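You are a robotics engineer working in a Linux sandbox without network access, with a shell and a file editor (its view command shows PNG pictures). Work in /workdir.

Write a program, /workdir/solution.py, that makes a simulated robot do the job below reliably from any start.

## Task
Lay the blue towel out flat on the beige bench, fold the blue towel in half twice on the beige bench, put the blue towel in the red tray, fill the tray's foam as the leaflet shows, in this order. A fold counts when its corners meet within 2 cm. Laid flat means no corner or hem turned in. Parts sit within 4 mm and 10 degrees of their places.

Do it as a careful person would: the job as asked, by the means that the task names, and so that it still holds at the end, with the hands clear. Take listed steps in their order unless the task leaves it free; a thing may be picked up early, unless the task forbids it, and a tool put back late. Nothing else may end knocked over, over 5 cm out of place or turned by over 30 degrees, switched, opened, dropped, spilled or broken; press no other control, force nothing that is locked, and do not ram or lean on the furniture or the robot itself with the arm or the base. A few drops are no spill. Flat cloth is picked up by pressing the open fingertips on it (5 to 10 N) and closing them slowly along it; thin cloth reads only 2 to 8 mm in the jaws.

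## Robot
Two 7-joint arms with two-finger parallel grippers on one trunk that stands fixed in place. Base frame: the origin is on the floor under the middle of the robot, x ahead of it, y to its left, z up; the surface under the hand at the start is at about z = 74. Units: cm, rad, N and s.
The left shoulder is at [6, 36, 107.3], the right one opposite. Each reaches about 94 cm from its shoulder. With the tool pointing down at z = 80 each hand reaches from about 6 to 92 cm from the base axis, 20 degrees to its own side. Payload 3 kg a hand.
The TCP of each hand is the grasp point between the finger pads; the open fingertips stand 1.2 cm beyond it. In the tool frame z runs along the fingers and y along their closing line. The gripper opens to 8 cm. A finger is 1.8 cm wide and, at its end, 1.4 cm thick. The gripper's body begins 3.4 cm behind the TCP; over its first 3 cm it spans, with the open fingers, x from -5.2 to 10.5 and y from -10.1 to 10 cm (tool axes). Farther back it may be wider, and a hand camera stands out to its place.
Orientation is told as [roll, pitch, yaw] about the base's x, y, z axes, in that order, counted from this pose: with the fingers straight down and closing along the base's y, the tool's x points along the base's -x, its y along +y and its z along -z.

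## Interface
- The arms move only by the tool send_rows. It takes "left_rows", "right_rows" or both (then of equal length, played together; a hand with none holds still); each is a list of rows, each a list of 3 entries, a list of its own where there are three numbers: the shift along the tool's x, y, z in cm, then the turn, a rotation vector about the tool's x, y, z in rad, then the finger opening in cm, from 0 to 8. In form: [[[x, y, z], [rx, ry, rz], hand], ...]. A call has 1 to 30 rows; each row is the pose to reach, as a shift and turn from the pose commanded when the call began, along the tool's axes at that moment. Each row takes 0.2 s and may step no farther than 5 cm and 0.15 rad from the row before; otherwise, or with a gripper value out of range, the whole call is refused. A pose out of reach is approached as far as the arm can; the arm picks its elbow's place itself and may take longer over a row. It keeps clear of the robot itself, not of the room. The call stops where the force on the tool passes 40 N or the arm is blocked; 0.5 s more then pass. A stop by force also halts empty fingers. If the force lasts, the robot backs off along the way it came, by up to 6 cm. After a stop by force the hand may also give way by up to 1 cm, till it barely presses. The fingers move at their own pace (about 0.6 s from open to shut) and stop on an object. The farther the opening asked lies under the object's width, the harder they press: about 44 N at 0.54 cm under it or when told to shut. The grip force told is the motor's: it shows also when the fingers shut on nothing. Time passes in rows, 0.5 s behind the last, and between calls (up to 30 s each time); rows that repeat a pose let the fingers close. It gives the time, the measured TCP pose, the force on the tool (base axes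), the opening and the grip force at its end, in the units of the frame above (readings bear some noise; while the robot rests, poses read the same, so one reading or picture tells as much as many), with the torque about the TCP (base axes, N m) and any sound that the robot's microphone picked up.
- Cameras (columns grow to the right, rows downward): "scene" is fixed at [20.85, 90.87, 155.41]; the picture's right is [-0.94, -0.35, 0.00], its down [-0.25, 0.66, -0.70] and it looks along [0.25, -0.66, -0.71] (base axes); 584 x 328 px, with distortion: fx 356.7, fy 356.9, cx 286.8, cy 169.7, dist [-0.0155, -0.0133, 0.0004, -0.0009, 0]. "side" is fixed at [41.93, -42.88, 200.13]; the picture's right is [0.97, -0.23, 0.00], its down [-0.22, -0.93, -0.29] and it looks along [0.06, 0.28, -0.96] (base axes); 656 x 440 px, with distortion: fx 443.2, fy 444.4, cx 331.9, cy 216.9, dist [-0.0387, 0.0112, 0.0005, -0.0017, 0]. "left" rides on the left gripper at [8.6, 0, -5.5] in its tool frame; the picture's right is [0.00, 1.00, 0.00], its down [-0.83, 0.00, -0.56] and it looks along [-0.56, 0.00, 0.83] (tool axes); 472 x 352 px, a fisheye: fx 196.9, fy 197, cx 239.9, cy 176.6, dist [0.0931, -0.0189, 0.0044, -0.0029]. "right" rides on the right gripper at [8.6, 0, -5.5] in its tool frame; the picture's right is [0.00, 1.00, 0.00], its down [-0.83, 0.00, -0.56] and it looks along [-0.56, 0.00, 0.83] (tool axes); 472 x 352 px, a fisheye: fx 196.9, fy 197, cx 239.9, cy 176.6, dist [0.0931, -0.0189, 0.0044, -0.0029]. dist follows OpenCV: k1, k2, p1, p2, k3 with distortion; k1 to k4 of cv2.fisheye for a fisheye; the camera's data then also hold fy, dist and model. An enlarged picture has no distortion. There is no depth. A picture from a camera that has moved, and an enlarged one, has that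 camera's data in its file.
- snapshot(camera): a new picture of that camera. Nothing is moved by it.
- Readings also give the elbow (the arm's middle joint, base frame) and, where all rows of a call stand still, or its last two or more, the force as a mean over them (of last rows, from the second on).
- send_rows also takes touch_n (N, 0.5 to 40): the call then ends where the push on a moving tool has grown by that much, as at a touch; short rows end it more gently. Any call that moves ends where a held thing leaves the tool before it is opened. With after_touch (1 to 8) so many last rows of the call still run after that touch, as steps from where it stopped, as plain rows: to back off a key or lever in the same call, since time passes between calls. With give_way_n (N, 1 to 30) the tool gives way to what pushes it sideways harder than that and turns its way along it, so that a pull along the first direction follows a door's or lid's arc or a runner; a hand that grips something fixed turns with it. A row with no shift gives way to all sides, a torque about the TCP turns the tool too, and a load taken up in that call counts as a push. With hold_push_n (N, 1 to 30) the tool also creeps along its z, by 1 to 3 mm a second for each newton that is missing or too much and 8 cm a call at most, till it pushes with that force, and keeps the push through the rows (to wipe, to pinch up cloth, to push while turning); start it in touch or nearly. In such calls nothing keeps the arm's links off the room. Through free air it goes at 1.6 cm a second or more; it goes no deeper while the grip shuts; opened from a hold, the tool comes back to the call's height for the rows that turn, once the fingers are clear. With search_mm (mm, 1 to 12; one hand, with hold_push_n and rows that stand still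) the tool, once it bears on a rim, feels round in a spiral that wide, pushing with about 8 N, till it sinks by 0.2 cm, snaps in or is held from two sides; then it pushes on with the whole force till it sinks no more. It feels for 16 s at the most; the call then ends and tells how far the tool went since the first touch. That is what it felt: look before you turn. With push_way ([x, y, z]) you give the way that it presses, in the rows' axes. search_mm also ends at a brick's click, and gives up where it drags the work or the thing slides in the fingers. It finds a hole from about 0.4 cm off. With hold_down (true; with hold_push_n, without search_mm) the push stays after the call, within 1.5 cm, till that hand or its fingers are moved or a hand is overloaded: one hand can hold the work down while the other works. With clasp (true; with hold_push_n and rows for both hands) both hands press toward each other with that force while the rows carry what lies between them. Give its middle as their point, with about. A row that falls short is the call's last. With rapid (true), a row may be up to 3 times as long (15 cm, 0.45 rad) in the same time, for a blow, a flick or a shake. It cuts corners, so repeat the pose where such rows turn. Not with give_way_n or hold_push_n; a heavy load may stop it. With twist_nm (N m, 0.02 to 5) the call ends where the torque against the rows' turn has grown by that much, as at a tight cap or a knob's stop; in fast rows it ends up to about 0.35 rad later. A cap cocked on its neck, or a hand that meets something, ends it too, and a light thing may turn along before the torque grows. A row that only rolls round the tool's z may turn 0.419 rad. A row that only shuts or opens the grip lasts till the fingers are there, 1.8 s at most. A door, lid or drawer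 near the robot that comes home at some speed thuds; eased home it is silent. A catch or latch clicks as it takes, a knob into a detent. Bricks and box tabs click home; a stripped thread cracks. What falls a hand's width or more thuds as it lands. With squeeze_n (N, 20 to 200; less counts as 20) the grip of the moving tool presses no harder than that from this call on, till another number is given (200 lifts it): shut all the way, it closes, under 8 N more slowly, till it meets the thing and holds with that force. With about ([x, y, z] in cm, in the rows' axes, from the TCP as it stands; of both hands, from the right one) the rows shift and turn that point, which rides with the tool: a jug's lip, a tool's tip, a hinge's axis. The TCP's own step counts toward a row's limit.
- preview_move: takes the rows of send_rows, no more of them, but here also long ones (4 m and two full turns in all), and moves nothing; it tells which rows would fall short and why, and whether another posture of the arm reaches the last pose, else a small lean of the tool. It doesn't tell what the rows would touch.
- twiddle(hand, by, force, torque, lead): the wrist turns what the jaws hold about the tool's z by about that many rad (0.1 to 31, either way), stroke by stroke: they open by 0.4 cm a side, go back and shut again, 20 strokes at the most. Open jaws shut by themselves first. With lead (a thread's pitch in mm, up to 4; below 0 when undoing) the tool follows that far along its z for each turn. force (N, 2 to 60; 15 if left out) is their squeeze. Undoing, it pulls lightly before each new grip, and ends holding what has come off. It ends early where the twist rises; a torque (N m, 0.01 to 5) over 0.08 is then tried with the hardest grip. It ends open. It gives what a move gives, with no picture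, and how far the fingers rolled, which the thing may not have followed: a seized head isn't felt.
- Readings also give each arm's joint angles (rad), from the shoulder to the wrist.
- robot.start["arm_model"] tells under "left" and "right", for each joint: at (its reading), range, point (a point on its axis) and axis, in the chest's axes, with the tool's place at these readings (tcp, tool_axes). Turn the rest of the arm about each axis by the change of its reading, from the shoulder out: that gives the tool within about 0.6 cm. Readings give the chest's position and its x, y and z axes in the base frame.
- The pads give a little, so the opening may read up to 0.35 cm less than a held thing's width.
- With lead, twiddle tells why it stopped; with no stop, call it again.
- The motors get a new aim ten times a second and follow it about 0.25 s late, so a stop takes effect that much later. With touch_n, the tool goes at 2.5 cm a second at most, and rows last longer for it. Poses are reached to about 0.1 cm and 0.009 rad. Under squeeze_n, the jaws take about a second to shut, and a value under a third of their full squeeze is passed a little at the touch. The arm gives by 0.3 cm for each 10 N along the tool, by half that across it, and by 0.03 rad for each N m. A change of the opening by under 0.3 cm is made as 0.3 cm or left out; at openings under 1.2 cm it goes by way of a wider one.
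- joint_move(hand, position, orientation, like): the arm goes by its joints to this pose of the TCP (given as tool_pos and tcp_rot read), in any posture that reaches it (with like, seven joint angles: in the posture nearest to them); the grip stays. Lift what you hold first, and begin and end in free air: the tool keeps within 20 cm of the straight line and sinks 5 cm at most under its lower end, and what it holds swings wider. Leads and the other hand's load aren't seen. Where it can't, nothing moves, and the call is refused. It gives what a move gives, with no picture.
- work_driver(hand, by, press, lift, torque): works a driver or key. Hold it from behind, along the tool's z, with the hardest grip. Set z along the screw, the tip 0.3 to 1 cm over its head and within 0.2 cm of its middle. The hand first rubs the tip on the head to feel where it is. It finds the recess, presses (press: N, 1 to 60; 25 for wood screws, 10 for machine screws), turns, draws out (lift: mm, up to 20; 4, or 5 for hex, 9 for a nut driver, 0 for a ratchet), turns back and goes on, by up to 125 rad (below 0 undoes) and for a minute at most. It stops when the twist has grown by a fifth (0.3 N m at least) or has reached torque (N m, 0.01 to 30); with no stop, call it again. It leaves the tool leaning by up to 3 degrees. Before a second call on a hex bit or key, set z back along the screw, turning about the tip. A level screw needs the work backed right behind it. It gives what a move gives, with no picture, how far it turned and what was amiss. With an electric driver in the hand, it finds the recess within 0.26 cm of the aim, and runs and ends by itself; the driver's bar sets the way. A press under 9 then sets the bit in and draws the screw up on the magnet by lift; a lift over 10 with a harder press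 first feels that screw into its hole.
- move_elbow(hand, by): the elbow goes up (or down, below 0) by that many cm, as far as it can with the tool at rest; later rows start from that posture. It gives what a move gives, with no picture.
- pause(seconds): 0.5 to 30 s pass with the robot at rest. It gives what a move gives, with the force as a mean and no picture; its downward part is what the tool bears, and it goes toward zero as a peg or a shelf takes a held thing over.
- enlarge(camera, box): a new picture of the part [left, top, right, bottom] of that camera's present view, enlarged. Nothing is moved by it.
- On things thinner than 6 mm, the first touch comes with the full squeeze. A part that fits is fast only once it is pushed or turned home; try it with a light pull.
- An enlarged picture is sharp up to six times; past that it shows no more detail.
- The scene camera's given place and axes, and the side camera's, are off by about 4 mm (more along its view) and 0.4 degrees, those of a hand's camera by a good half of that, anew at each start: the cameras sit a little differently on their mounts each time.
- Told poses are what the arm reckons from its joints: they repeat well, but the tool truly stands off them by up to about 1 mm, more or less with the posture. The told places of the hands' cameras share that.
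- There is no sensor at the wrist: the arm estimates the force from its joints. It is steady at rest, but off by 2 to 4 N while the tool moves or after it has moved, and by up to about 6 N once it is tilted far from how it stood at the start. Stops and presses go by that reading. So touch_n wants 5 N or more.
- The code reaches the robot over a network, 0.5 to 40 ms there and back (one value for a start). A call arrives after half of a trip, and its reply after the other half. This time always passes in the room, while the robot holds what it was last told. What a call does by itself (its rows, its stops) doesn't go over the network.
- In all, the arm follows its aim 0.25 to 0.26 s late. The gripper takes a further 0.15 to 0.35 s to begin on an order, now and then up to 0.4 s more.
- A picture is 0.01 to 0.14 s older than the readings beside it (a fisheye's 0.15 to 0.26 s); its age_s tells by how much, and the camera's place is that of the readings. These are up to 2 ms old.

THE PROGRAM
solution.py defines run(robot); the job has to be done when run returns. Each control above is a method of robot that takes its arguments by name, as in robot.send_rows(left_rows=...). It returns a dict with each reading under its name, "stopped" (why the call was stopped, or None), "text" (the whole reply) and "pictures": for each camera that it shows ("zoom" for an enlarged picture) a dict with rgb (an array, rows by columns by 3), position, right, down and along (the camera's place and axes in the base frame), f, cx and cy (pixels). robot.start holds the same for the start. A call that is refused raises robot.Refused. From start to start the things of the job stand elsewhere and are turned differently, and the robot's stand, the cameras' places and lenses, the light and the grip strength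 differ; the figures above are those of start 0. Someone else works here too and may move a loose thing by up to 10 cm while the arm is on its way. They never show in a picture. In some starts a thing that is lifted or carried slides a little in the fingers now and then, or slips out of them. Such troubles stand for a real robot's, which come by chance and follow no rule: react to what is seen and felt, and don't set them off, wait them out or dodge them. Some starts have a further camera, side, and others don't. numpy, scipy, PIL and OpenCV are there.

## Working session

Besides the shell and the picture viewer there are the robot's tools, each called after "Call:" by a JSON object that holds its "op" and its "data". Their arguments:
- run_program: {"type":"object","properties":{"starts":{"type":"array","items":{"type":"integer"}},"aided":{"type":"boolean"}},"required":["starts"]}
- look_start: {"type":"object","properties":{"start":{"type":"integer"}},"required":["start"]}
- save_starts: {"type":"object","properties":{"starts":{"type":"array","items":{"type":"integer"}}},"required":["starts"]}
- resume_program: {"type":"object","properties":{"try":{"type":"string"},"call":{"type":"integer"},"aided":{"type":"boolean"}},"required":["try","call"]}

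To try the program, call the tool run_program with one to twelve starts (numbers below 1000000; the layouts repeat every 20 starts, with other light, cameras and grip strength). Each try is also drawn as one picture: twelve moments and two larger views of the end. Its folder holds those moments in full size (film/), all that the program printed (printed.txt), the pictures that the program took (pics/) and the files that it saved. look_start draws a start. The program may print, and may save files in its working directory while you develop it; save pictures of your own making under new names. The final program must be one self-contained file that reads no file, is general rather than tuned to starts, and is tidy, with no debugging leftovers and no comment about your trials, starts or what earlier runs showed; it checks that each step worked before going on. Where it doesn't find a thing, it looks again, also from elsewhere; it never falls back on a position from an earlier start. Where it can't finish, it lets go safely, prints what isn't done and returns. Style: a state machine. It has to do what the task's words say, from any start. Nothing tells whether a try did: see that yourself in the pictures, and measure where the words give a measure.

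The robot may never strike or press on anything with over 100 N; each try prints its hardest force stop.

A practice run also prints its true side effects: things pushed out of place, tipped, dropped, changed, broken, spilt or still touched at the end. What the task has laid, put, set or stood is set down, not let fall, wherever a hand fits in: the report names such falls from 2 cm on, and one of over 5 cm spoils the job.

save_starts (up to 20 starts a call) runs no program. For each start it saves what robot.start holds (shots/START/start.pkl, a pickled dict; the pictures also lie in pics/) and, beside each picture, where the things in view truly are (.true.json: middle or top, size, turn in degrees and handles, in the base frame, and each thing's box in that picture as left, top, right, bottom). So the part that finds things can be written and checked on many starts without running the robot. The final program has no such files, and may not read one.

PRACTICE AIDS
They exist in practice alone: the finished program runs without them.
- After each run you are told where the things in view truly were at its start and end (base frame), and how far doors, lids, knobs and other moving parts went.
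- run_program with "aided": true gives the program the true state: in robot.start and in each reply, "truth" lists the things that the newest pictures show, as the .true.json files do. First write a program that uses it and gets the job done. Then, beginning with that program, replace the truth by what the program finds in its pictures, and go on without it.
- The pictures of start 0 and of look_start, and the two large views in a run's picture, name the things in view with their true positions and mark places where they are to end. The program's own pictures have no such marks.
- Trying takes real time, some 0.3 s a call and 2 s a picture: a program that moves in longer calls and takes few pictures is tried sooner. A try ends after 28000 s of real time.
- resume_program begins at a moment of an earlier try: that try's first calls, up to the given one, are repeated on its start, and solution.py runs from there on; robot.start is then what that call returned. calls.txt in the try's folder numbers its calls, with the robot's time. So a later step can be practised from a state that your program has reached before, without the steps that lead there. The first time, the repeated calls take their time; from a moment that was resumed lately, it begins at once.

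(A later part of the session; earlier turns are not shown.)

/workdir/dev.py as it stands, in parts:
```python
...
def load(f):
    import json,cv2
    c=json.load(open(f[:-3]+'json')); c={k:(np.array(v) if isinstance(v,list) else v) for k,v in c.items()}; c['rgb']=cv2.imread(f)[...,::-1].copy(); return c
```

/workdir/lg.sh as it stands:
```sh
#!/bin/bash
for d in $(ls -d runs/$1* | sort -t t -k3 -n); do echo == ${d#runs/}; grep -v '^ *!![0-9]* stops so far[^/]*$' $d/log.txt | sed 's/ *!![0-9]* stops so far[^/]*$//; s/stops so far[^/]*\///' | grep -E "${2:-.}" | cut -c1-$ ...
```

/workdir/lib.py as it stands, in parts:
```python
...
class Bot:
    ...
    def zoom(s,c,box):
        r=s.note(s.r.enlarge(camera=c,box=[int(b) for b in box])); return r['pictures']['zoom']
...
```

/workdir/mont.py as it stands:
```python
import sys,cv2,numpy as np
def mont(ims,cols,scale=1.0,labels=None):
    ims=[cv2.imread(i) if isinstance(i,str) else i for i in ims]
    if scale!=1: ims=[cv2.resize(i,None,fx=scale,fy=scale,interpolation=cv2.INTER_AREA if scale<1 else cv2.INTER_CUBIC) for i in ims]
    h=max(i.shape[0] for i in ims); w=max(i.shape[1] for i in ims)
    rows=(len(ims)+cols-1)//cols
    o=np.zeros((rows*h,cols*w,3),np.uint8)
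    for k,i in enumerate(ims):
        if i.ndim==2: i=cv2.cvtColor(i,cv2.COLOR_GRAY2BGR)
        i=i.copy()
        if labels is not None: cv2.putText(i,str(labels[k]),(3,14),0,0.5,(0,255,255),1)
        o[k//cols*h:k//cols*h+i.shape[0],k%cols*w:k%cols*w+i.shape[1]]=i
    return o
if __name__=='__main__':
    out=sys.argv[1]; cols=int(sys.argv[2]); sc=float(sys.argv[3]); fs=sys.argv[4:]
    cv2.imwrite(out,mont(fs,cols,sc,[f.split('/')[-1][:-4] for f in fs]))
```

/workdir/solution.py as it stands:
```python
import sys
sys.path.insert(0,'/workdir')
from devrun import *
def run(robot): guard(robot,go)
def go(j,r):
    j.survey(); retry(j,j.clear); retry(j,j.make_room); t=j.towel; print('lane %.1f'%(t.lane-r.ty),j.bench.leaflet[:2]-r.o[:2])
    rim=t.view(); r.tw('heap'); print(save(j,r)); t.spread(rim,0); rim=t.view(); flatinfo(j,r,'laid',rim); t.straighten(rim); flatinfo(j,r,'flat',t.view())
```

```bash
cd /workdir; cat dev.py exp.py last.py show.py; sed -n 1,254p core.py | grep -n "def " ; ls runs | tail -20; ls runs/040_start151 runs/040_start151/pics | head -80
```

```text
import re,sys,os,time,pickle
import numpy as np
np.set_printoptions(precision=2,suppress=True,legacy='1.25',linewidth=200)
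class Spy:
    """logs every call"""
    def __init__(s,robot):
        s._r=robot; s.start=robot.start; s.Refused=robot.Refused; s.truth={}; s.n=0; s.t0=time.time(); s.t=0
        s.f=open('calls.log','w',buffering=1); s._see(robot.start)
        s.no=int(re.findall(r'start(\d+)',os.getcwd())[-1])
        s.T=pickle.load(open('/workdir/data/truth.pkl','rb'))[s.no%20]
        s.edge=s.T['beige bench_top']['top'][0]-23.75; s.ty=s.T['red tray']['centre'][1]+11.5; s.o=np.array([s.edge,s.ty,74])
        if 'left' not in s.start.get('pictures',{}) or 'right' not in s.start['pictures']:
            s.start=dict(s.start); s.start['pictures']={}
            for c in('left','right'): q=robot.snapshot(camera=c); s._see(q); s.start['pictures'].update(q['pictures'])
            s.start.setdefault('arm_model',pickle.load(open('/workdir/shots/0/start.pkl','rb'))['arm_model'])
        sys.stdout=open('log.txt','w',buffering=1)
    def _see(s,r):
        for t in r.get('truth',[]): s.truth[t['name']+('_top' if 'top' in t else '')]=t
    def __getattr__(s,name):
        fn=getattr(s._r,name)
        def call(**kw):
            r=fn(**kw); s._see(r); s.n+=1
            o=' '.join(f'{k}={v}' for k,v in kw.items() if not k.endswith('rows'))
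            hs=[h for h in('left','right') if h+'_rows' in kw or kw.get('hand')==h]
            l=f"{s.n} {name} {o}"
            if 'left_tool_pos' in r:
                s.t=r['time']; l+=f" t{r['time']}"
                for h in hs: l+=f" |{h[0]}{len(kw.get(h+'_rows',[]))} {r[h+'_tool_pos']} {np.round(r[h+'_tcp_rot'],2).tolist()} w{r[h+'_gripper_width']} F{r[h+'_ft_force']} q{np.round(r[h+'_joint angles'],1).tolist()}"
            known=('tool_pos','tcp_rot','ft_force','torque:','gripper_width','grip_force','joint angles','elbow:','joints allow','chest ','time:','mean force','stops so far','stops so')
            ex=[x for x in r['text'].split('\n') if x.strip() and not any(k in x for k in known)] if name not in('snapshot','enlarge') else []
            if ex:
                l+=' !! '+' / '.join(ex)
                if name!='preview_move' and 'changed by as much' not in ex[0] and 'since the first touch' not in ex[0]: print(f'  !!{s.n}',re.sub(r' out of reach, approached as far as the arm can| \(the readings are from after the stop\)|; the commanded pose is now the measured one|the force on the tool passed its| \(1 is at the shoulder\)','',' / '.join(ex))[:150])
            s.f.write(l.replace(', ',',')+'\n')
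            return r
        return call
    def tw(s,tag):
        t=s.truth.get('blue towel')
        if t: print(f"[{tag}] #{s.n} t{s.t:.0f}/{time.time()-s.t0:.0f}",' '.join('(%.1f %.1f %.1f)'%tuple(np.array(c)-s.o) for c in t.get('own_corners')),t.get('lies_open'),'top %.1f'%(t.get('top_z')-74))
        else: print(f"[{tag}] #{s.n} t{s.t:.0f}/{time.time()-s.t0:.0f}")
    def own(s): return np.array(s.truth['blue towel']['own_corners'])[:,:2]
    def keep(s,name,obj): pickle.dump((obj,s.truth),open(name+'.pkl','wb'))

def load(f):
    import json,cv2
    c=json.load(open(f[:-3]+'json')); c={k:(np.array(v) if isinstance(v,list) else v) for k,v in c.items()}; c['rgb']=cv2.imread(f)[...,::-1].copy(); return c
from core import *
from dev import Spy
L=33.2
def tilt(out,t):
    """lean vector that moves the hand's body towards out"""
    return perp(unit(out))*t
class X:
    def __init__(s,robot):
        s.r=r=Spy(robot); s.b=Rig(r); s.edge,s.ty=r.edge,r.ty; s.yc=s.ty+20
    def mv(s,**k):
        if not s.b.move(**k): raise Setback('move')
    def view(s,c,half=19,z=116,tag=''):
        b,r=s.b,s.r
        up=lambda h:way(z=max(86,b.pos[h][2]))
        s.mv(left=[up('left'),way((b.pos['left'][0],max(b.pos['left'][1],s.yc+22)),max(b.pos['left'][2],96)),way((max(46,s.edge+10),s.yc+34),108,0,(0,0),8)],right=[up('right')])
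        s.mv(hold=1,right=[b.overhead('right',(c[0]-2,c[1]),z)])
        p=b.shoot('right',c,half); r.tw(tag); r.keep(tag,p); return outline(TopView(p,c,half+3,74.2))
    def corner(s,P,i,k):
        N=len(P); h=unit(P[(i+k*22)%N]-P[(i+k*3)%N]); return P[i],h,perp(h)*k
    def land(s,T,z=75.1):
        b=s.b; up={h:.9*norm(vec(*T[h][4])) for h in T}
        for h in('right','left'):
            if h in T: p,y,l,g,le=T[h]; s.mv(**{h:([way((min(p[0],s.edge+16),max(p[1]+12,s.yc+22)),96,y,le,g)] if h=='left' and b.pos[h][2]>100 else [])+[way(p,82,y,le,g)]})
        s.mv(**{h:[way(z=77),way(z=75.9+up[h]+(z-75.1))] for h in T})
        b.move(step=.25,hold=1,**{h:way(z=z+up[h]*.75) for h in T})
        print('   pressed',[(round(b.pos[h][2],2),b.force[h][2]) for h in T],end='')
    def shut(s,T,push=8,lift=78.5,need=.12,n=4):
        b=s.b
        b.fingers(**{h:list(np.linspace(t[3],1.4,n+1)[1:])+[0,0,0] for h,t in T.items()})
        print(' shut',[(b.width[h],round(b.pos[h][2],2)) for h in T],end='')
        if max(b.width[h] for h in T)>.9: b.fingers(**{h:0 for h in T}); print(' again',[b.width[h] for h in T],end='')
        b.move(step=1.,**{h:way(z=lift) for h in T}); print(' lifted',[b.width[h] for h in T])
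        if min(b.width[h] for h in T)<need: raise Setback('miss')
    def pinch(s,T,z=75.1,**k):
        # T: hand -> (xy,yaw,shift while closing,opening,lean)
        s.land(T,z); s.shut(T,**k)
    def two(s,c,z,W,ax=(0,1.),yaws=None,out=None):
        ax=vec(*ax)
        return {h:way(vec(*c)+SIGN[h]*ax*W/2,z,yaws[h] if yaws else None,None if out is None else tilt(ax*SIGN[h],out[h])) for h in HANDS}
    def path(s,*ws,**k): return s.mv(left=[w['left'] for w in ws],right=[w['right'] for w in ws],**k)
    def stretch(s,c,z,W,ax=(0,1.),n=8):
        b=s.b; F=lambda:(b.force['right']-b.force['left'])[:2]@vec(*ax)
        s.path(s.two(c,z,W,ax),hold=2); f0=F()
        for k in range(n):
            W+=.6; s.path(s.two(c,z,W,ax),hold=1); f=F()-f0
            if f>4.5: break
        print('   W %.1f f %.1f'%(W,f)); return W-.6
    def flat(s):
        b,r,edge,path=s.b,s.r,s.edge,s.path; two=lambda x,z,W,yaws=None:s.two((x,s.yc),z,W,yaws=yaws)
        c=r.truth['blue towel']['centre']; P=s.view(c,16,112,'heap'); sc,i,j=hems(P)[0]; T={}
        for hand,k in(('left',i),('right',j)):
            c,h,n=s.corner(P,k,int(SIGN[hand])); T[hand]=(c+1.8*h+1.5*n,heading(n)-SIGN[hand]*np.pi/2,vec(0,0),4.,(0,0))
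        s.pinch(T)
        yaws={h:-SIGN[h]*np.pi/2 for h in HANDS}
        s.mv(**{h:way(z=86) for h in HANDS}); path(two(edge+24,109,25,yaws)); s.yc-=1
        W=s.stretch((edge+24,s.yc),109,26.4)
        xe=edge+6
        path(two(edge+38,106,W),hold=3)
        path(two(edge+37,103,W),two(edge+31,99,W),two(xe+5,79,W),two(xe,76.2,W),step=2.5)
        b.move(step=.3,**{h:way(z=75.3) for h in HANDS})
        b.move(hold=2,**{h:[way(b.pos[h][:2]-vec(2.2*k/5,0),75.3,grip=4.4*k/5) for k in range(1,6)] for h in HANDS})
        return s.view(vec(edge+18,s.yc),tag='flat')
    def laydouble(s,c0,d,W,ax,floor=0.,drop=14.3):
        b=s.b; d=vec(*d); c0=vec(*c0); z=75.2+drop; two=lambda k,z:s.two(c0+d*k,z,W,ax)
        s.path(two(0,z+1.5),two(1,z-1.5),two(5,z-4),two(drop-.8,78.5),two(drop+2.7,76.5),step=2)
        b.move(step=.3,**{h:way(z=75.6+floor) for h in HANDS}); s.r.tw('down'); floor and b.shoot('right',b.pos['right'],6)
        b.move(hold=1,**{h:[way(b.pos[h][:2]+d*2.*k/5,75.7+floor,grip=4*k/5) for k in range(1,6)] for h in HANDS})
def chord(P,c,d):
    """ends of the outline along the line through c, as distances along d"""
    q=P[np.abs((P-c)@perp(d))<.4]; t=(q-c)@d; m=(t.min()+t.max())/2
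    return t[t<m].mean(),t[t>m].mean()

def outward(hand,o):
    return wrap(heading(-o)+SIGN[hand]*np.pi/2)-SIGN[hand]*np.pi/2
def fold1(s,P,dl=0.):
    b,r,edge,two,path=s.b,s.r,s.edge,s.two,s.path; ex,ey,O=vec(1,0),vec(0,1),vec(0,0)
    c=(P.min(0)+P.max(0))/2
    m=[c+ey*k+ex*chord(P,c+ey*k,ex)[1] for k in(-10,8)]; ax=unit(m[1]-m[0]); c=m[0]+perp(ax)*(16.65-dl/2); a0,a1=chord(P,c,ax)
    s.pinch({'left':(c+ax*(a1-1.4),outward('left',ax),O,4.4,(0,0)),'right':(c+ax*(a0+1.4),outward('right',-ax),O,4.4,(0,0))})
    W=a1-a0-2.8; c0=vec(edge+27,s.yc+1)
    path(two(c+ax*(a0+a1)/2,86,W-1,ax),step=2.5); path(two(c0,93,W-1.2,ey,{h:-SIGN[h]*np.pi/2 for h in HANDS})); W=s.stretch(c0,93,W-.8,ey); r.tw('up')
    s.laydouble(c0,-ex,W,ey,drop=14.5)
    P=s.view(c0-ex*9,z=112,tag='fold1'); print('strip',P.min(0)-r.o[:2],P.max(0)-r.o[:2]); return P
def variant(V):
    import os
    p='/workdir/tmp/count'; n=int(open(p).read()); open(p,'w').write(str(n+1)); print('variant',n,V[n%len(V)]); return V[n%len(V)]
def stripframe(P):
    ex,ey=vec(1,0),vec(0,1)
    c=(P.min(0)+P.max(0))/2; m=[c+ex*k+ey*np.mean(chord(P,c+ex*k,ey)) for k in(-5,5)]; c=(m[0]+m[1])/2
    e=[c+ey*k+ex*chord(P,c+ey*k,ex)[0] for k in(-10,10)]; al=unit(e[1]-e[0]); ax=-perp(al); a0,a1=chord(P,c,ax)
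    return c+ax*a1,c+ax*a0,ax,al
def finish2(s,ax,yaws=None):
    b,r,two,path=s.b,s.r,s.two,s.path; ex,ey=vec(1,0),vec(0,1)
    W=norm((b.pos['left']-b.pos['right'])[:2]); print('W',W); c=(b.pos['left']+b.pos['right'])[:2]/2; c0=c+ey*7
    path(two(c,86,W-.3,-ax),step=2.5); path(two(c0,93,W-.3,-ex)); W=s.stretch(c0,93,W-.3,-ex,n=1); b.shoot('right',b.pos['right'],10,84); r.tw('up')
    s.laydouble(c0,-ey,W,-ex,floor=.5,drop=14.5); cf=c0-ey*9
    P=s.view(cf,13,105,tag='fold2'); o=r.own(); print('spread %.2f'%max(norm(p-q) for p in o for q in o)); return P
def scoop(s,h,E,ax,yaw,g=5.,out=.4,t=.05,follow=1.,n=4):
    """outer finger on the bench `out` outside the hem at E, ax pointing outward"""
    b=s.b; c=E+ax*(out-g/2); le=tilt(ax,t)
    s.mv(**{h:[way(c,82,yaw,le,g),way(z=77),way(z=76.1)]}); b.move(step=.25,hold=1,**{h:way(z=75.1+t*g/2)}); print('   scoop',b.pos[h][2],b.force[h][2],end='')
    gs=list(np.linspace(g,1.4,n+1)[1:])+[0,0,0]; z=b.pos[h][2]-.08
    b.move(**{h:[way(c-ax*follow*(g-max(q,.4))/2,z-t*(g-q)/2,grip=q) for q in gs]}); print(' shut',b.width[h],end='')
    if b.width[h]>.9: b.fingers(**{h:0}); print(' again',b.width[h],end='')
    print()
def square(P):
    """centre and axes (u near +x, v near +y) of the outline's smallest rectangle, sizes"""
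    (cx,cy),(w,h),a=cv2.minAreaRect(P.astype(np.float32)); a=wrap(np.radians(a),np.pi/2); u=towards(a); v=perp(u)
    for _ in range(2):
        c=(P.min(0)+P.max(0))/2; S=[];an=[]
        for d in(u,v,-u,-v):
            t=(P-c)@d; q=(P-c)@perp(d); k=(t>.6*t.max())&(np.abs(q-(q.max()+q.min())/2)<.35*np.ptp(q)); f=np.polyfit(q[k],t[k],1); S.append(f[1]); an.append(-f[0])
        c=c+u*(S[0]-S[2])/2+v*(S[1]-S[3])/2; u=towards(heading(u)+np.median(an)); v=perp(u)
    return c,u,v,(S[0]+S[2],S[1]+S[3])
def lay(s,T,outs,g,xe=None):
    b,r,edge,path=s.b,s.r,s.edge,s.path; two=lambda x,z,W,yaws=None:s.two((x,s.yc),z,W,yaws=yaws)
    yaws={h:wrap(heading(outs[h])-np.pi/2,np.pi)-(SIGN[h]*np.pi if h=='x' else 0) for h in HANDS}
    yaws={h:wrap(yaws[h]+SIGN[h]*np.pi/2,np.pi)-SIGN[h]*np.pi/2 for h in HANDS}
    s.mv(**{h:way(z=86) for h in HANDS}); path(two(edge+24,109,24.5,yaws))
    W=s.stretch((edge+24,s.yc),109,25.2,n=11)
    xe=edge+6.5
    path(two(edge+37,106,W),hold=3)
    path(two(edge+36,103,W),two(edge+31,99,W),two(xe+5,79,W),two(xe,77.2,W),step=2.5)
    b.move(step=.4,hold=1,**{h:[way(b.aim[h][:2]+vec(.5,0),75.9),way(z=75.15)] for h in HANDS}); print('   down',[b.force[h][2] for h in HANDS])
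    b.move(hold=2,**{h:[way(b.aim[h][:2]+outs[h]*(g/2+.2)*k/5,grip=(g+.4)*k/5) for k in range(1,6)]+[way(b.aim[h][:2]+outs[h]*(g/2+.7))] for h in HANDS})
    return s.view(vec(edge+19,s.yc),tag='flat')
import glob,cv2,sys
from mont import mont
# last.py n cols size runs...
n,cols,sz=map(int,sys.argv[1:4]); ims=[]
for d in sys.argv[4:]:
  for dd in sorted(glob.glob(f'runs/{d}*'),key=lambda d:(d[:8],int(d.split('start')[1]))):
    f=sorted(x for x in glob.glob(dd+'/pics/*.png') if '/000_' not in x)[-n:]
    for x in f:
        i=cv2.imread(x); k=sz/max(i.shape[:2]); i=cv2.resize(i,None,fx=k,fy=k,interpolation=cv2.INTER_AREA); cv2.putText(i,dd.split('start')[1]+':'+x.split('/')[-1][:3],(3,14),0,.45,(0,255,255),1); ims.append(i)
    if n==cols: ims+=[ims[0]*0]*(n-len(f))
cv2.imwrite('tmp/a.png',mont(ims,cols))
import sys,glob,re
from mont import *
# show.py run 'cam regex' scale [last n]
run=sys.argv[1]; pat=sys.argv[2]; sc=float(sys.argv[3]); n=int(sys.argv[4]) if len(sys.argv)>4 else 99
ds=sorted(glob.glob(f'runs/{run}*'),key=lambda d:int(re.findall(r'start(\d+)',d)[0]))
L=[[f for f in sorted(glob.glob(d+'/pics/*.png'),key=lambda f:int(f.split('/')[-1].split('_')[0])) if re.search(pat,f.split('/')[-1]) and '/000_' not in f][-n:] for d in ds]
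cols=max(map(len,L)); ims=[];lab=[]
if len(ds)==1: cols=min(cols,int(2000/(480*sc)))
for d,l in zip(ds,L):
    ims+=[cv2.resize(i,None,fx=472/max(i.shape[1],472),fy=472/max(i.shape[1],472),interpolation=cv2.INTER_AREA) for i in map(cv2.imread,l)]; lab+=[d.split('start')[1]+':'+f.split('/')[-1][:-4] for f in l]
    k=(-len(ims))%cols; ims+=[np.zeros((9,9,3),np.uint8)]*k; lab+=['']*k
if n==1: cols=min(len(ims),int(2000/(480*sc)))
cv2.imwrite('tmp/a.png',mont(ims,cols,sc,lab))
17:def vec(*values):
21:def norm(v):
25:def unit(v):
29:def perp(v):
33:def heading(v):
37:def towards(angle):
41:def wrap(angle, period=2 * np.pi):
45:def frame(yaw, lean=(0.0, 0.0)):
51:def way(xy=None, z=None, yaw=None, lean=None, grip=None):
58:def bearing(hand, xy):
62:def project(cam, points):
86:    def __init__(self, cam, centre, half, z=BENCH_Z, res=0.1):
96:    def place(self, pixels):
103:    def __init__(self, robot):
115:    def read(self, reply):
123:    def measured(self, hand, grip):
131:    def move(self, step=4.5, turn=0.145, hold=0, options=None, **paths):
152:    def send(self, poses, options):
160:    def relative(self, hand, poses):
166:    def fingers(self, options=None, **openings):
170:    def camera(self, hand):
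176:    def shoot(self, hand, centre, half, z=BENCH_Z):
186:    def overhead(self, hand, xy, height, pitch=0.3):
192:def blueness(rgb):
196:def outline(view):
212:def bends(rim, span):
217:def tips(rim):
222:def hems(rim):
237:def tint(rgb, paper):
243:def turned(*profile):
248:def boxed(*profile):
037_start66
037_start89
038_start121
038_start124
038_start125
038_start131
038_start138
038_start139
039_start141
039_start143
039_start144
039_start151
039_start158
039_start159
040_start141
040_start143
040_start144
040_start151
040_start158
040_start159
runs/040_start151:
calls.log
calls.txt
film
film.png
laid.pkl
log.txt
pics
printed.txt
solution.py
state41.pkl
state62.pkl

runs/040_start151/pics:
000_left.json
000_left.png
000_right.json
000_right.png
000_scene.json
000_scene.png
000_side.json
000_side.png
004_right.json
004_right.png
007_zoom.json
007_zoom.png
009_zoom.json
009_zoom.png
012_zoom.json
012_zoom.png
013_zoom.json
013_zoom.png
015_zoom.json
015_zoom.png
016_zoom.json
016_zoom.png
018_zoom.json
018_zoom.png
040_zoom.json
040_zoom.png
051_zoom.json
051_zoom.png
079_zoom.json
079_zoom.png
```

View /workdir/start0/pics/000_scene.png

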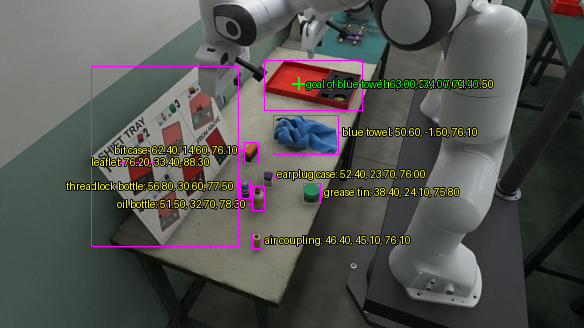

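View /workdir/start0/pics/000_side.png

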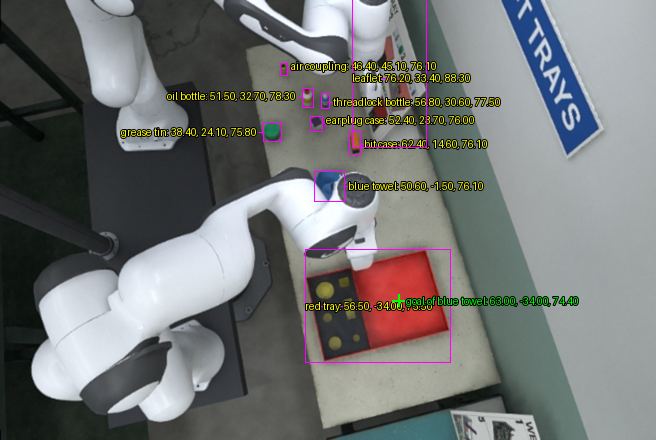

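```bash
cd /workdir; ./lg.sh 040_start15; grep -h "lies_open\|\[flat\]" -r runs/0[0-3]*/log.txt | cut -c1-150 | tail -40; python - <<'E'
import pickle
T=pickle.load(open('data/truth.pkl','rb'))
print(T[0]['blue towel'])
print(pickle.load(open('runs/040_start151/laid.pkl','rb'))[1].get('blue towel'))
E
```

```text
== 040_start151
take l thr 2.1 [33.3  8.7 77.8 -0.1  0.   0. ] 0.0 set -0.01 2.21
lane 14.5 [33.28 54.79]
[heap] #41 t63/122 (27.1 18.3 0.1) (31.0 12.1 1.5) (21.8 6.7 0.1) (15.8 29.5 0.1) 0.31 top 5.7
@41 t63
  press [(75.42, 10), (75.41, 7)] lifted [0.28, 0.2]
  span 28.8
[laid] #62 t111/328 (35.2 34.1 0.1) (38.0 0.8 0.1) (5.9 -1.8 0.8) (8.8 30.6 0.1) 0.93 top 2.0
   size [30.95 32.61] area 0.911 gaps [1.29 0.91 0.13 0.57] c [21.43  1.5 ] 0.06 @62 t111
  press [(75.55, 4), (75.44, 26)] drawn [array([ 6.2, -0.8, 11. ]), array([ 3.8, -0.9,  8.2])]
  !!68 right hand: row 2 (row 2: joint 4 at its end; short by 3.3 cm and 0.0 rad)
ABORT a move was cut short
== 040_start158
take l oil 0.8 [31.9 32.3 78.3  1.3 -0.7  0.2] 0.8 set 0.03 3.12
take l thr 3.0 [41.2 29.6 77.8 -0.1  0.   0. ] 0.0 set 0.05 2.2
take l ear 1.2 [47.1 24.6 77.  -0.8  0.   0. ] 1.6 set 0.03 2.56
lane 14.9 [33.23 33.94]
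[heap] #61 t109/218 (32.0 21.2 0.1) (39.6 18.0 0.1) (39.0 9.3 1.0) (18.5 20.3 0.1) 0.31 top 5.6
@61 t109
  press [(75.37, 9), (75.37, 10)] lifted [0.23, 0.25]
  span 28.2
  !!78 left hand: row 2 (row 2: joint 4 at its end; short by 1.8 cm and 0.0 rad)
ABORT a move was cut short
== 040_start159
take l thr 1.6 [58.4 24.5 77.8  0.4 -0.   0. ] 0.0 set 0.01 2.24
take l air 2.0 [56.4 19.6 77.2  1.3 -0.   0. ] 0.0 set -0.04 2.01
lane 14.9 [32.62 33.89]
[heap] #56 t81/160 (32.5 26.8 0.1) (37.0 21.3 2.2) (30.7 12.9 0.1) (17.0 34.0 0.2) 0.3 top 5.8
@56 t81
  !!58 left hand: row 21 (row 21: the arm would meet the other arm; short by 1.4 cm and 0.0 rad)
ABORT a move was cut short
[flat] #22 t41/109 (35.5 39.0 0.9) (34.3 6.4 0.1) (3.8 4.1 0.1) (5.3 37.3 0.1) 0.97 top 1.7
[flat] #19 t42/119 (35.0 38.3 0.7) (35.5 4.9 0.1) (2.8 4.9 0.4) (4.0 37.0 0.1) 0.95 top 1.9
[flat] #18 t35/100 (35.3 37.9 0.4) (35.6 4.4 0.1) (3.0 4.8 1.8) (3.8 37.1 0.1) 0.97 top 1.8
[flat] #17 t34/98 (34.8 37.4 0.1) (34.6 3.7 0.1) (6.5 5.3 0.1) (4.6 37.2 0.1) 0.94 top 2.1
[flat] #18 t41/119 (33.8 38.4 2.1) (34.2 6.6 0.1) (4.1 4.0 0.1) (4.4 37.1 0.1) 0.94 top 3.1
[flat] #20 t40/185 (35.5 38.1 0.8) (35.8 4.9 0.1) (2.6 4.4 0.6) (4.9 37.4 0.1) 0.96 top 1.7
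[flat] #17 t39/178 (33.1 37.5 0.6) (36.0 4.5 0.1) (2.8 4.7 0.2) (4.6 36.8 0.1) 0.95 top 2.8
[flat] #18 t40/187 (35.2 38.0 0.1) (36.0 5.5 0.1) (4.0 4.5 0.4) (3.8 36.9 0.1) 0.95 top 1.8
[flat] #17 t36/160 (35.5 37.9 0.1) (35.5 4.4 0.1) (2.4 5.1 0.1) (4.4 37.0 0.1) 0.97 top 1.8
[flat] #17 t39/186 (33.6 38.7 1.7) (35.6 5.8 0.1) (2.9 4.7 0.1) (1.8 35.5 0.1) 0.97 top 1.7
[flat] #17 t34/160 (35.5 37.9 0.4) (35.6 4.5 0.1) (2.1 4.8 0.2) (4.2 36.8 0.1) 0.97 top 1.8
[flat] #19 t40/148 (35.2 36.1 1.4) (36.5 3.6 0.1) (3.3 3.3 0.1) (5.8 36.3 0.1) 0.94 top 2.8
[flat] #17 t39/143 (34.0 36.3 1.2) (36.0 3.2 0.1) (3.4 3.5 1.3) (5.3 35.9 0.1) 0.93 top 2.4
[flat] #19 t41/155 (36.0 37.4 0.6) (36.5 3.8 0.1) (4.3 3.5 0.1) (6.1 36.7 0.3) 0.96 top 1.7
[flat] #17 t40/144 (35.0 36.5 0.2) (36.3 3.3 0.1) (3.9 3.7 1.8) (5.2 36.0 0.1) 0.96 top 1.9
[flat] #17 t43/165 (35.8 37.9 0.2) (34.5 6.0 0.1) (4.5 4.0 1.5) (6.3 33.4 0.5) 0.96 top 1.7
[flat] #16 t43/163 (34.8 37.3 0.1) (36.2 3.9 0.1) (3.2 4.0 0.2) (5.3 35.8 0.1) 0.95 top 1.8
[flat] #21 t49/170 (35.5 37.3 0.7) (36.0 3.7 0.1) (3.1 3.8 0.4) (5.4 36.1 0.1) 0.96 top 1.7
[flat] #21 t49/165 (35.0 37.0 0.1) (36.1 3.5 0.1) (3.1 3.8 0.2) (5.1 36.0 0.1) 0.97 top 1.6
[flat] #22 t50/172 (34.0 38.1 0.1) (36.1 5.1 0.1) (2.9 3.5 0.2) (3.1 34.4 0.1) 0.98 top 1.5
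[flat] #21 t56/193 (35.1 36.8 0.1) (36.5 3.5 0.1) (3.0 3.5 0.1) (5.2 36.2 0.1) 0.97 top 1.9
[flat] #23 t49/171 (36.0 37.3 0.9) (36.3 3.8 0.1) (4.5 3.7 0.1) (5.4 36.5 0.1) 0.98 top 1.8
[flat] #22 t46/159 (36.0 37.3 0.1) (36.2 3.7 0.1) (4.6 3.7 0.1) (5.2 36.4 0.1) 0.98 top 1.8
[flat] #21 t54/206 (33.5 36.3 0.6) (36.0 3.3 0.1) (3.8 3.5 0.4) (4.9 36.0 0.2) 0.93 top 2.8
[flat] #21 t51/194 (34.8 37.1 1.0) (36.2 3.8 0.1) (3.6 3.7 1.1) (5.5 36.1 0.1) 0.96 top 2.0
[flat] #22 t50/193 (36.3 37.0 0.1) (36.3 3.3 0.1) (3.1 3.6 0.4) (4.9 33.3 0.4) 0.97 top 1.6
[flat] #22 t57/210 (33.6 37.6 1.1) (35.1 5.1 0.1) (4.5 2.8 0.1) (5.3 35.8 0.1) 0.94 top 2.7
[flat] #21 t50/203 (36.0 37.1 0.2) (36.1 3.4 0.1) (3.0 4.2 0.7) (5.3 35.9 0.1) 0.97 top 1.7
[flat] #21 t48/177 (36.3 37.0 0.2) (36.1 3.6 0.1) (2.8 4.3 0.6) (5.6 36.3 0.1) 0.97 top 1.7
[flat] #24 t54/177 (35.0 36.2 0.1) (33.5 2.4 0.1) (1.9 3.2 0.2) (2.9 34.1 0.1) 0.97 top 1.4
[flat] #52 t103/358 (35.0 35.7 0.1) (34.8 2.2 0.1) (1.2 1.9 0.1) (4.9 33.4 0.1) 0.96 top 2.0
[flat] #78 t154/541 (35.0 36.0 0.1) (35.0 2.2 0.1) (4.3 2.9 0.1) (3.5 33.1 0.1) 0.91 top 1.8
[flat] #24 t51/167 (33.1 38.2 0.6) (34.5 4.6 0.1) (3.5 3.6 0.1) (3.9 34.9 0.1) 0.91 top 2.2
[flat] #51 t103/362 (33.2 36.5 0.2) (33.5 2.9 0.1) (9.0 2.2 0.2) (2.4 32.3 0.1) 0.88 top 1.9
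[flat] #78 t150/535 (31.5 36.1 0.1) (31.6 2.4 0.1) (8.8 1.0 0.1) (9.6 33.3 0.2) 0.81 top 2.2
[flat] #25 t49/147 (35.6 38.0 0.1) (36.5 4.4 0.1) (5.4 3.2 0.3) (3.8 34.7 0.1) 0.96 top 2.0
[flat] #24 t51/160 (35.0 36.3 0.1) (33.5 2.5 0.1) (1.9 3.2 0.5) (2.8 34.0 0.1) 0.97 top 1.4
[flat] #24 t54/174 (36.2 37.6 0.1) (36.3 4.2 0.1) (3.4 4.0 0.1) (4.4 35.0 0.1) 0.98 top 0.8
[flat] #24 t52/169 (34.6 36.8 0.1) (33.8 3.1 0.1) (2.0 3.3 0.5) (2.8 34.2 0.1) 0.95 top 1.4
[flat] #64 t109/330 (34.0 33.4 0.8) (36.0 0.4 0.1) (4.2 -1.4 0.1) (4.8 29.9 0.1) 0.93 top 1.8
{'name': 'blue towel', 'centre': [50.6, -1.5, 76.1], 'corners': [[61.7, -4.2, 75.8], [56.4, 5.3, 75.9], [36.6, 2.3, 74.5], [39.8, -8.2, 75.3]], 'top_z': 80.0, 'own_corners': [[53.5, 1.0, 74.1], [61.7, -4.2, 75.8], [54.1, -10.4, 74.1], [37.4, 3.6, 74.1]], 'lies_open': 0.3, 'box': [33, -57, 181, 118]}
{'name': 'blue towel', 'centre': [51.4, -11.5, 74.2], 'corners': [[68.9, -26.7, 74.1], [66.2, 6.6, 74.1], [36.7, 3.5, 74.7], [36.9, -29.3, 74.8]], 'top_z': 76.0, 'own_corners': [[66.2, 6.6, 74.1], [68.9, -26.7, 74.1], [36.9, -29.3, 74.8], [39.7, 3.1, 74.1]], 'lies_open': 0.93}
```

```bash
cd /workdir; python - <<'E'
import cv2
from mont import mont
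ims=[cv2.imread(f) for f in ['runs/040_start151/pics/040_zoom.png','runs/040_start151/pics/051_zoom.png','runs/040_start151/pics/079_zoom.png']]
import glob
ims+=[cv2.imread(f) for f in sorted(glob.glob('runs/040_start158/pics/*zoom.png'))[-2:]]
print([i.shape for i in ims])
ims=[cv2.resize(i,None,fx=520/max(i.shape),fy=520/max(i.shape),interpolation=cv2.INTER_AREA) for i in ims]
cv2.imwrite('tmp/a.png',mont(ims,3))
E
```

```text
[(472, 472, 3), (472, 472, 3), (472, 472, 3), (472, 472, 3), (472, 472, 3)]
```

View /workdir/tmp/a.png

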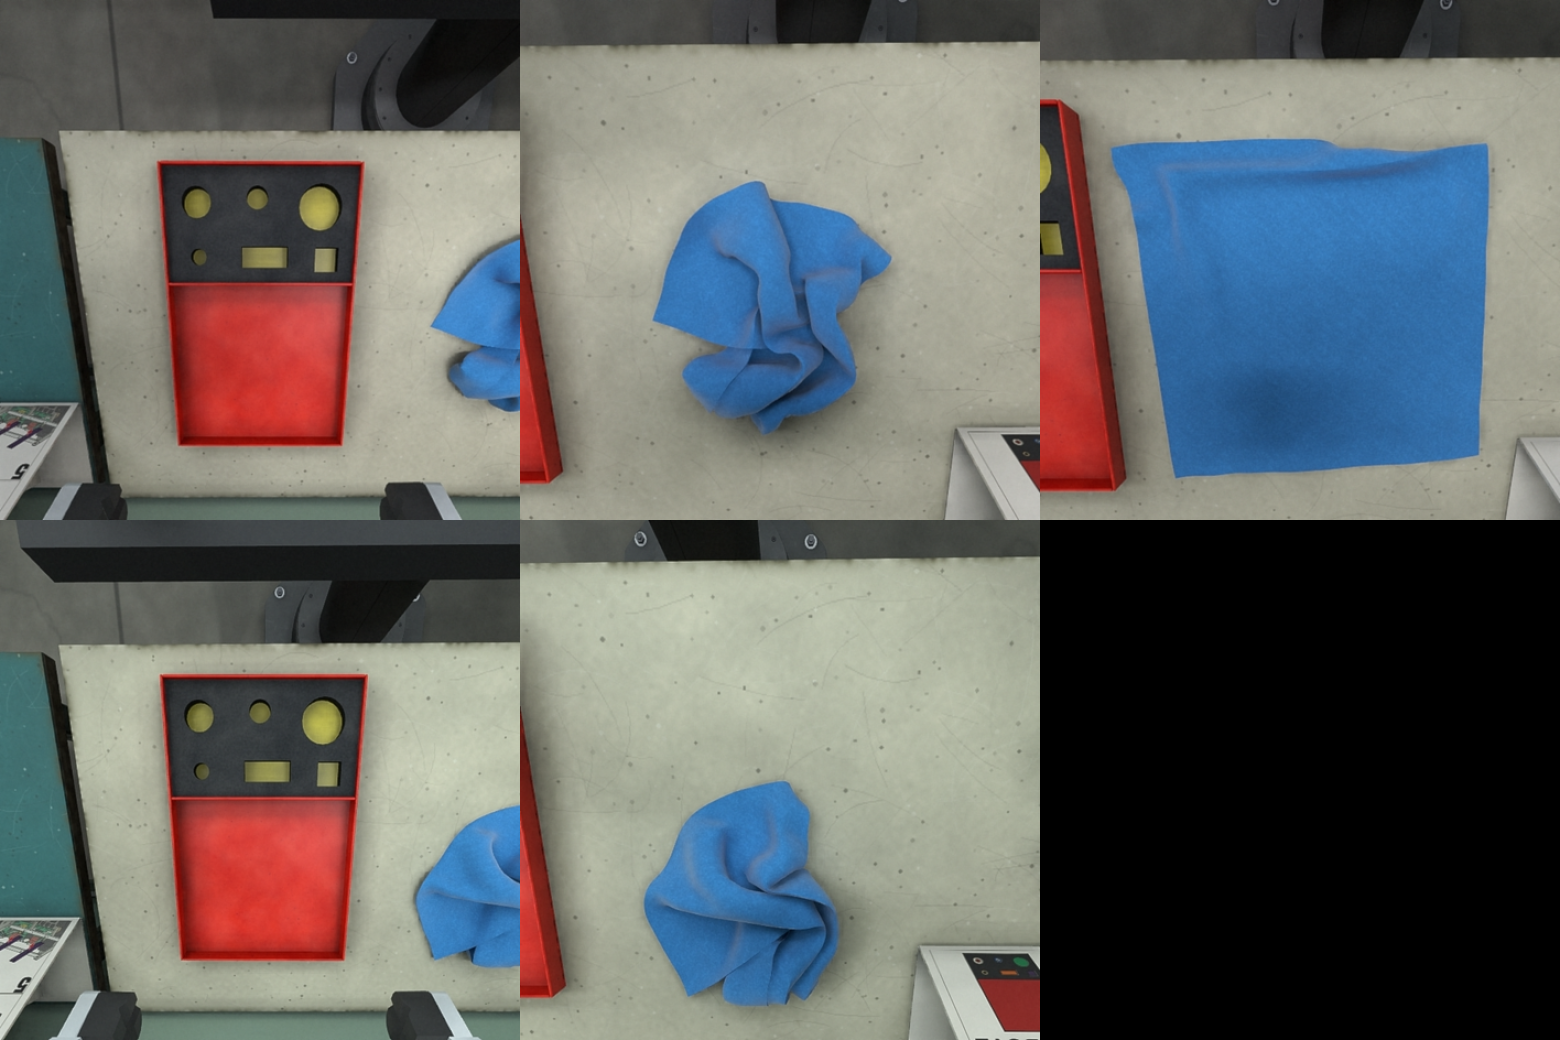

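```bash
cd /workdir; grep -h preview_move runs/*/calls.log | cut -c1-420 | awk 'NR%7==1' | head -8; echo; sed -n '57,58p' runs/040_start159/calls.log | cut -c1-330; echo; sed -n '52,62p' runs/040_start151/calls.log | cut -c1-330; python - <<'E'
import pickle
T=pickle.load(open('data/truth.pkl','rb'))
for k in range(20):
    t=T[k]; b=t['beige bench_top']; ty=t['red tray']['centre'][1]+11.5
    print(k,'right end %.1f'%(b['top'][1]-59-ty),end='; ')
E
```

```text
2 preview_move  !! left hand would fall short: row 18 (row 18: the arm would meet the other arm; short by 0.5 cm and 0.0 rad; another posture of the arm reaches the last pose) / right hand would fall short: row 13,14,15,16,17,18 (row 13: the arm would meet the other arm; short by 1.0 cm and 0.0 rad; another posture of the arm reaches the last pose)
9 preview_move  !! every row is in reach
16 preview_move  !! every row is in reach
23 preview_move  !! every row is in reach
31 preview_move  !! every row is in reach
38 preview_move  !! left hand would fall short: row 13,15,16,17,18,19 (row 13: the arm would meet the other arm; short by 1.0 cm and 0.0 rad; another posture of the arm reaches the last pose) / right hand would fall short: row 18 (row 18: the arm would meet the other arm; short by 0.5 cm and 0.0 rad; another posture of the arm reaches the last pose)
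45 preview_move  !! every row is in reach
52 preview_move  !! every row is in reach

57 send_rows  t85.4 |r20 [61.3,5.45,83.04] [0.0,0.0,2.79] w3.95 F[0.7,-0.6,-1.2] q[-0.2,1.3,1.2,1.5,-1.2,1.2,-1.6]
58 send_rows  t90.1 |l23 [59.13,19.75,90.63] [0.0,0.0,2.97] w3.99 F[-3.0,2.4,3.1] q[-1.0,1.3,1.6,2.1,-1.4,1.4,-2.2] !! left hand out of reach,approached as far as the arm can: row 21 (row 21: the arm would meet the other arm; short by 1.4 cm and 0.0 rad)

52 send_rows  t90.1 |l2 [53.8,0.75,108.93] [0.0,-0.0,-1.57] w0.29 F[0.7,-0.2,0.2] q[-0.6,0.8,1.6,1.8,-0.8,1.4,-0.4] |r2 [53.82,-26.75,108.92] [0.0,0.0,1.57] w0.19 F[-0.9,0.1,-0.6] q[-1.5,0.8,1.9,2.2,-0.7,1.3,-0.8]
53 send_rows  t91.0 |l2 [53.78,1.07,108.92] [0.0,-0.0,-1.57] w0.29 F[0.3,-0.9,0.3] q[-0.6,0.8,1.6,1.8,-0.8,1.4,-0.4] |r2 [53.82,-27.07,108.91] [0.0,0.0,1.57] w0.19 F[-1.2,1.4,0.1] q[-1.5,0.8,1.9,2.2,-0.7,1.3,-0.8]
54 send_rows  t92.0 |l2 [53.82,1.33,108.98] [0.0,-0.0,-1.57] w0.29 F[-0.7,-2.8,-0.1] q[-0.6,0.8,1.6,1.8,-0.8,1.4,-0.4] |r2 [53.8,-27.3,109.03] [0.0,0.0,1.57] w0.2 F[0.0,3.4,-0.3] q[-1.5,0.8,1.9,2.2,-0.7,1.4,-0.8]
55 send_rows  t93.9 |l7 [70.29,1.09,105.96] [0.55,0.0,-1.57] w0.28 F[-0.7,1.1,0.4] q[-0.4,0.8,1.2,1.7,-1.3,1.0,-0.3] |r7 [70.35,-27.12,105.96] [-0.55,0.0,1.57] w0.19 F[0.8,-0.9,2.2] q[-1.2,0.7,1.5,2.0,-1.2,0.7,-0.7]
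56 send_rows  t98.7 |l21 [38.8,0.96,76.29] [0.0,-0.0,-1.57] w0.35 F[0.4,-0.8,5.1] q[-0.4,1.0,1.1,2.3,-1.4,0.8,0.1] |r21 [38.77,-27.21,76.2] [-0.0,-0.0,1.57] w0.2 F[0.9,1.0,-0.1] q[-1.1,0.7,1.0,2.7,-1.5,0.6,-0.3]
57 send_rows  t100.0 |l4 [38.58,0.82,75.75] [0.0,-0.01,-1.57] w0.44 F[-3.9,0.0,13.3] q[-0.4,1.0,1.0,2.3,-1.4,0.8,0.1] |r4 [38.75,-27.13,75.45] [-0.0,-0.0,1.57] w0.19 F[-1.5,-0.2,7.0] q[-1.1,0.8,1.0,2.7,-1.6,0.6,-0.2]
58 send_rows  t101.9 |l7 [36.7,0.98,75.43] [0.01,-0.01,-1.56] w4.42 F[3.6,0.8,6.9] q[-0.4,1.0,1.0,2.3,-1.4,0.8,0.2] |r7 [36.67,-27.19,75.39] [-0.01,-0.0,1.57] w4.42 F[0.6,-0.1,2.6] q[-1.1,0.7,1.0,2.7,-1.6,0.6,-0.2]
59 send_rows  t105.4 |l3 [36.65,1.06,85.93] [0.0,-0.0,-1.57] w4.39 F[0.0,0.5,-0.3] q[-0.6,0.8,1.4,2.4,-1.2,0.9,0.1] |r3 [36.6,-27.19,85.92] [0.0,-0.0,1.57] w4.39 F[0.4,-0.3,0.6] q[-0.1,-0.2,0.4,3.0,0.3,0.4,-1.5]
60 send_rows  t107.9 |l10 [45.93,22.94,107.97] [-0.0,-0.01,-0.6] w7.99 F[-0.1,-0.1,-0.8] q[-1.6,0.9,2.1,2.4,-0.8,1.4,0.3]
61 send_rows  t111.0 |r13 [55.45,-13.03,108.34] [-0.0,0.3,0.0] w7.99 F[-0.2,0.6,-1.1] q[-0.2,0.2,0.6,1.8,0.0,1.5,0.4]
62 enlarge camera=right box=[143,28,337,218]
0 right end -38.5; 1 right end -38.5; 2 right end -38.5; 3 right end -38.5; 4 right end -38.5; 5 right end -38.5; 6 right end -38.5; 7 right end -38.5; 8 right end -38.5; 9 right end -38.5; 10 right end -38.5; 11 right end -38.5; 12 right end -38.5; 13 right end -38.5; 14 right end -38.5; 15 right end -38.5; 16 right end -38.5; 17 right end -38.5; 18 right end -38.5; 19 right end -38.5; 
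```

```bash
cd /workdir; for d in runs/028_start93 $(ls -d runs/029* runs/030* 2>/dev/null | head -2); do echo "#### $d"; tail -n +4 $d/solution.py | cut -c1-330; cat $d/log.txt | cut -c1-200; done 2>/dev/null | head -70
```

```text
#### runs/028_start93
def run(robot):
    try: go(X(robot))
    except Setback as e: print('ABORT',e)
def go(s):
    b,r,edge,two,path=s.b,s.r,s.edge,s.two,s.path; s.yc-=1
    ex,ey,O=vec(1,0),vec(0,1),vec(0,0)
    v=variant(['margin','twist','ridge'])
    c=vec(edge+16,s.yc); P=outline(TopView(b.shoot('right',c,19),c,22,74.2)); r.tw('strip')
    E,C,ax,al=stripframe(P); print(E-r.o[:2],C-r.o[:2])
    A,B='right','left'; yaws={A:outward(A,ax),B:outward(B,-ax)}; le=tilt(ax,.33)
    TB=(C+ax*1.1,yaws[B],O,4.6,tilt(-ax,.15))
    if v=='margin':
        s.land({A:(E-ax*2.2,yaws[A],O,4.6,le)}); b.move(step=.4,hold=1,right=way(E-ax*3.7,b.pos[A][2]-.1)); s.mv(right=[way(z=77),way(E-ax*2.5,79)],hold=1)
        p=b.shoot(A,E,3); r.keep('hem',p); P=outline(TopView(p,E,3,74.15,.03)); E=E+ax*chord(P,E,ax)[1]; print('\nE',E-r.o[:2],r.n)
        r.tw('slid')
        T={A:(E-ax*.35,yaws[A],O,4.6,le),B:TB}; s.land(T,75.1); b.shoot(A,E,3); s.shut(T); b.shoot(A,E,3,78)
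    else:
        scoop(s,A,E,ax,heading(al),g=4.)
        if v=='twist':
            s.mv(right=way(E-ax*1.5,78),step=1.5); b.shoot(A,E,5,76); s.mv(right=way(yaw=yaws[A],lean=le)); print(b.width[A])
            s.pinch({B:TB}); b.shoot(A,E,5,76)
        else:
            s.mv(right=way(E-ax*1.8,79.5),step=1.5); b.shoot(A,E,5,76); s.mv(right=way(z=77.3),step=1,hold=1); b.fingers(right=[2,4,5]); s.mv(right=[way(z=82),way(yaw=yaws[A],lean=le)]); b.shoot(A,E,5,75)
            T={A:(E-ax*1.6,yaws[A],O,6,le),B:TB}; s.land(T,75.1); b.shoot(A,E,4); s.shut(T); b.shoot(A,E,3,78)
    finish2(s,ax)
variant 0 margin
[strip] #1 t0/4 (24.4 36.8 1.2) (24.5 3.4 0.3) (23.9 3.3 0.1) (24.2 36.5 0.9) 0.49 top 1.2
[24.6  19.94] [ 7.8  19.86]
   pressed [(75.74, 10.6)]
E [24.75 19.94] 7
[slid] #7 t97/40 (24.3 36.6 1.2) (24.4 3.7 0.3) (23.9 3.3 0.2) (24.2 36.5 1.0) 0.5 top 1.2
   pressed [(75.55, 6.7), (75.5, 6.8)] shut [(0.4, 75.57), (0.22, 75.51)] lifted [0.4, 0.2]
W 15.240003280839543
   W 15.5 f 1.1
[up] #20 t114/138 (22.8 28.9 2.5) (23.0 26.0 2.7) (23.3 26.2 2.6) (23.0 28.9 2.6) 0.08 top 19.5
[down] #22 t119/168 (23.8 25.0 0.9) (23.5 23.3 0.1) (23.5 23.8 0.3) (22.1 23.2 0.8) 0.25 top 2.9
[fold2] #27 t129/197 (23.9 24.7 0.8) (23.6 23.3 0.1) (23.6 23.8 0.3) (22.2 23.0 0.8) 0.25 top 2.2
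spread 2.40
#### runs/029_start93
def run(robot):
    try: go(X(robot))
    except Setback as e: print('ABORT',e)
def go(s):
    b,r,edge,two,path=s.b,s.r,s.edge,s.two,s.path; s.yc-=1
    ex,ey,O=vec(1,0),vec(0,1),vec(0,0)
    v=variant(['margin','twist','ridge'])
    c=vec(edge+16,s.yc); P=outline(TopView(b.shoot('right',c,19),c,22,74.2)); r.tw('strip')
    E,C,ax,al=stripframe(P); print(E-r.o[:2],C-r.o[:2])
    A,B='right','left'; yaws={A:outward(A,ax),B:outward(B,-ax)}; le=tilt(ax,.33)
    TB=(C+ax*1.1,yaws[B],O,4.6,tilt(-ax,.15))
    if v=='margin':
        s.land({A:(E-ax*2.2,yaws[A],O,4.6,le)}); b.move(step=.4,hold=1,right=way(E-ax*3.7,b.pos[A][2]-.1)); s.mv(right=[way(z=77),way(E-ax*2.5,79)],hold=1)
        p=b.shoot(A,E,3); r.keep('hem',p); P=outline(TopView(p,E,3,74.15,.03)); E=E+ax*chord(P,E,ax)[1]; print('\nE',E-r.o[:2],r.n)
        r.tw('slid')
        T={A:(E-ax*.35,yaws[A],O,4.6,le),B:TB}; s.land(T,75.1); b.shoot(A,E,3); s.shut(T); b.shoot(A,E,3,78)
    else:
        scoop(s,A,E,ax,heading(al),g=4.)
        if v=='twist':
            s.mv(right=way(E-ax*1.5,78),step=1.5); b.shoot(A,E,5,76); s.mv(right=way(yaw=yaws[A],lean=le)); print(b.width[A])
            s.pinch({B:TB}); b.shoot(A,E,5,76)
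        else:
            s.mv(right=way(E-ax*1.8,79.5),step=1.5); b.shoot(A,E,5,76); s.mv(right=way(z=77.3),step=1,hold=1); b.fingers(right=[2,4,5]); s.mv(right=[way(z=82),way(yaw=yaws[A],lean=le)]); b.shoot(A,E,5,75)
            T={A:(E-ax*1.6,yaws[A],O,6,le),B:TB}; s.land(T,75.1); b.shoot(A,E,4); s.shut(T); b.shoot(A,E,3,78)
    finish2(s,ax)
variant 1 twist
[strip] #1 t0/3 (24.4 36.8 1.2) (24.5 3.4 0.3) (23.9 3.3 0.1) (24.2 36.5 0.9) 0.49 top 1.2
[24.6  19.94] [ 7.8  19.86]
   scoop 75.43 6.0 shut 0.33
0.31
```

```bash
cd /workdir; ls runs/040_start151/film; python - <<'E'
import cv2
i=cv2.imread('runs/040_start151/film.png'); print(i.shape)
h=i.shape[0]; cv2.imwrite('tmp/a.png',i[int(h*.58):])
E
cat runs/040_start151/printed.txt | tail -5 | cut -c1-600
```

```text
00_0s.png
01_12s.png
02_19s.png
03_34s.png
04_45s.png
05_57s.png
06_63s.png
07_83s.png
08_94s.png
09_105s.png
10_111s.png
11_124s.png
(1000, 1280, 3)
```

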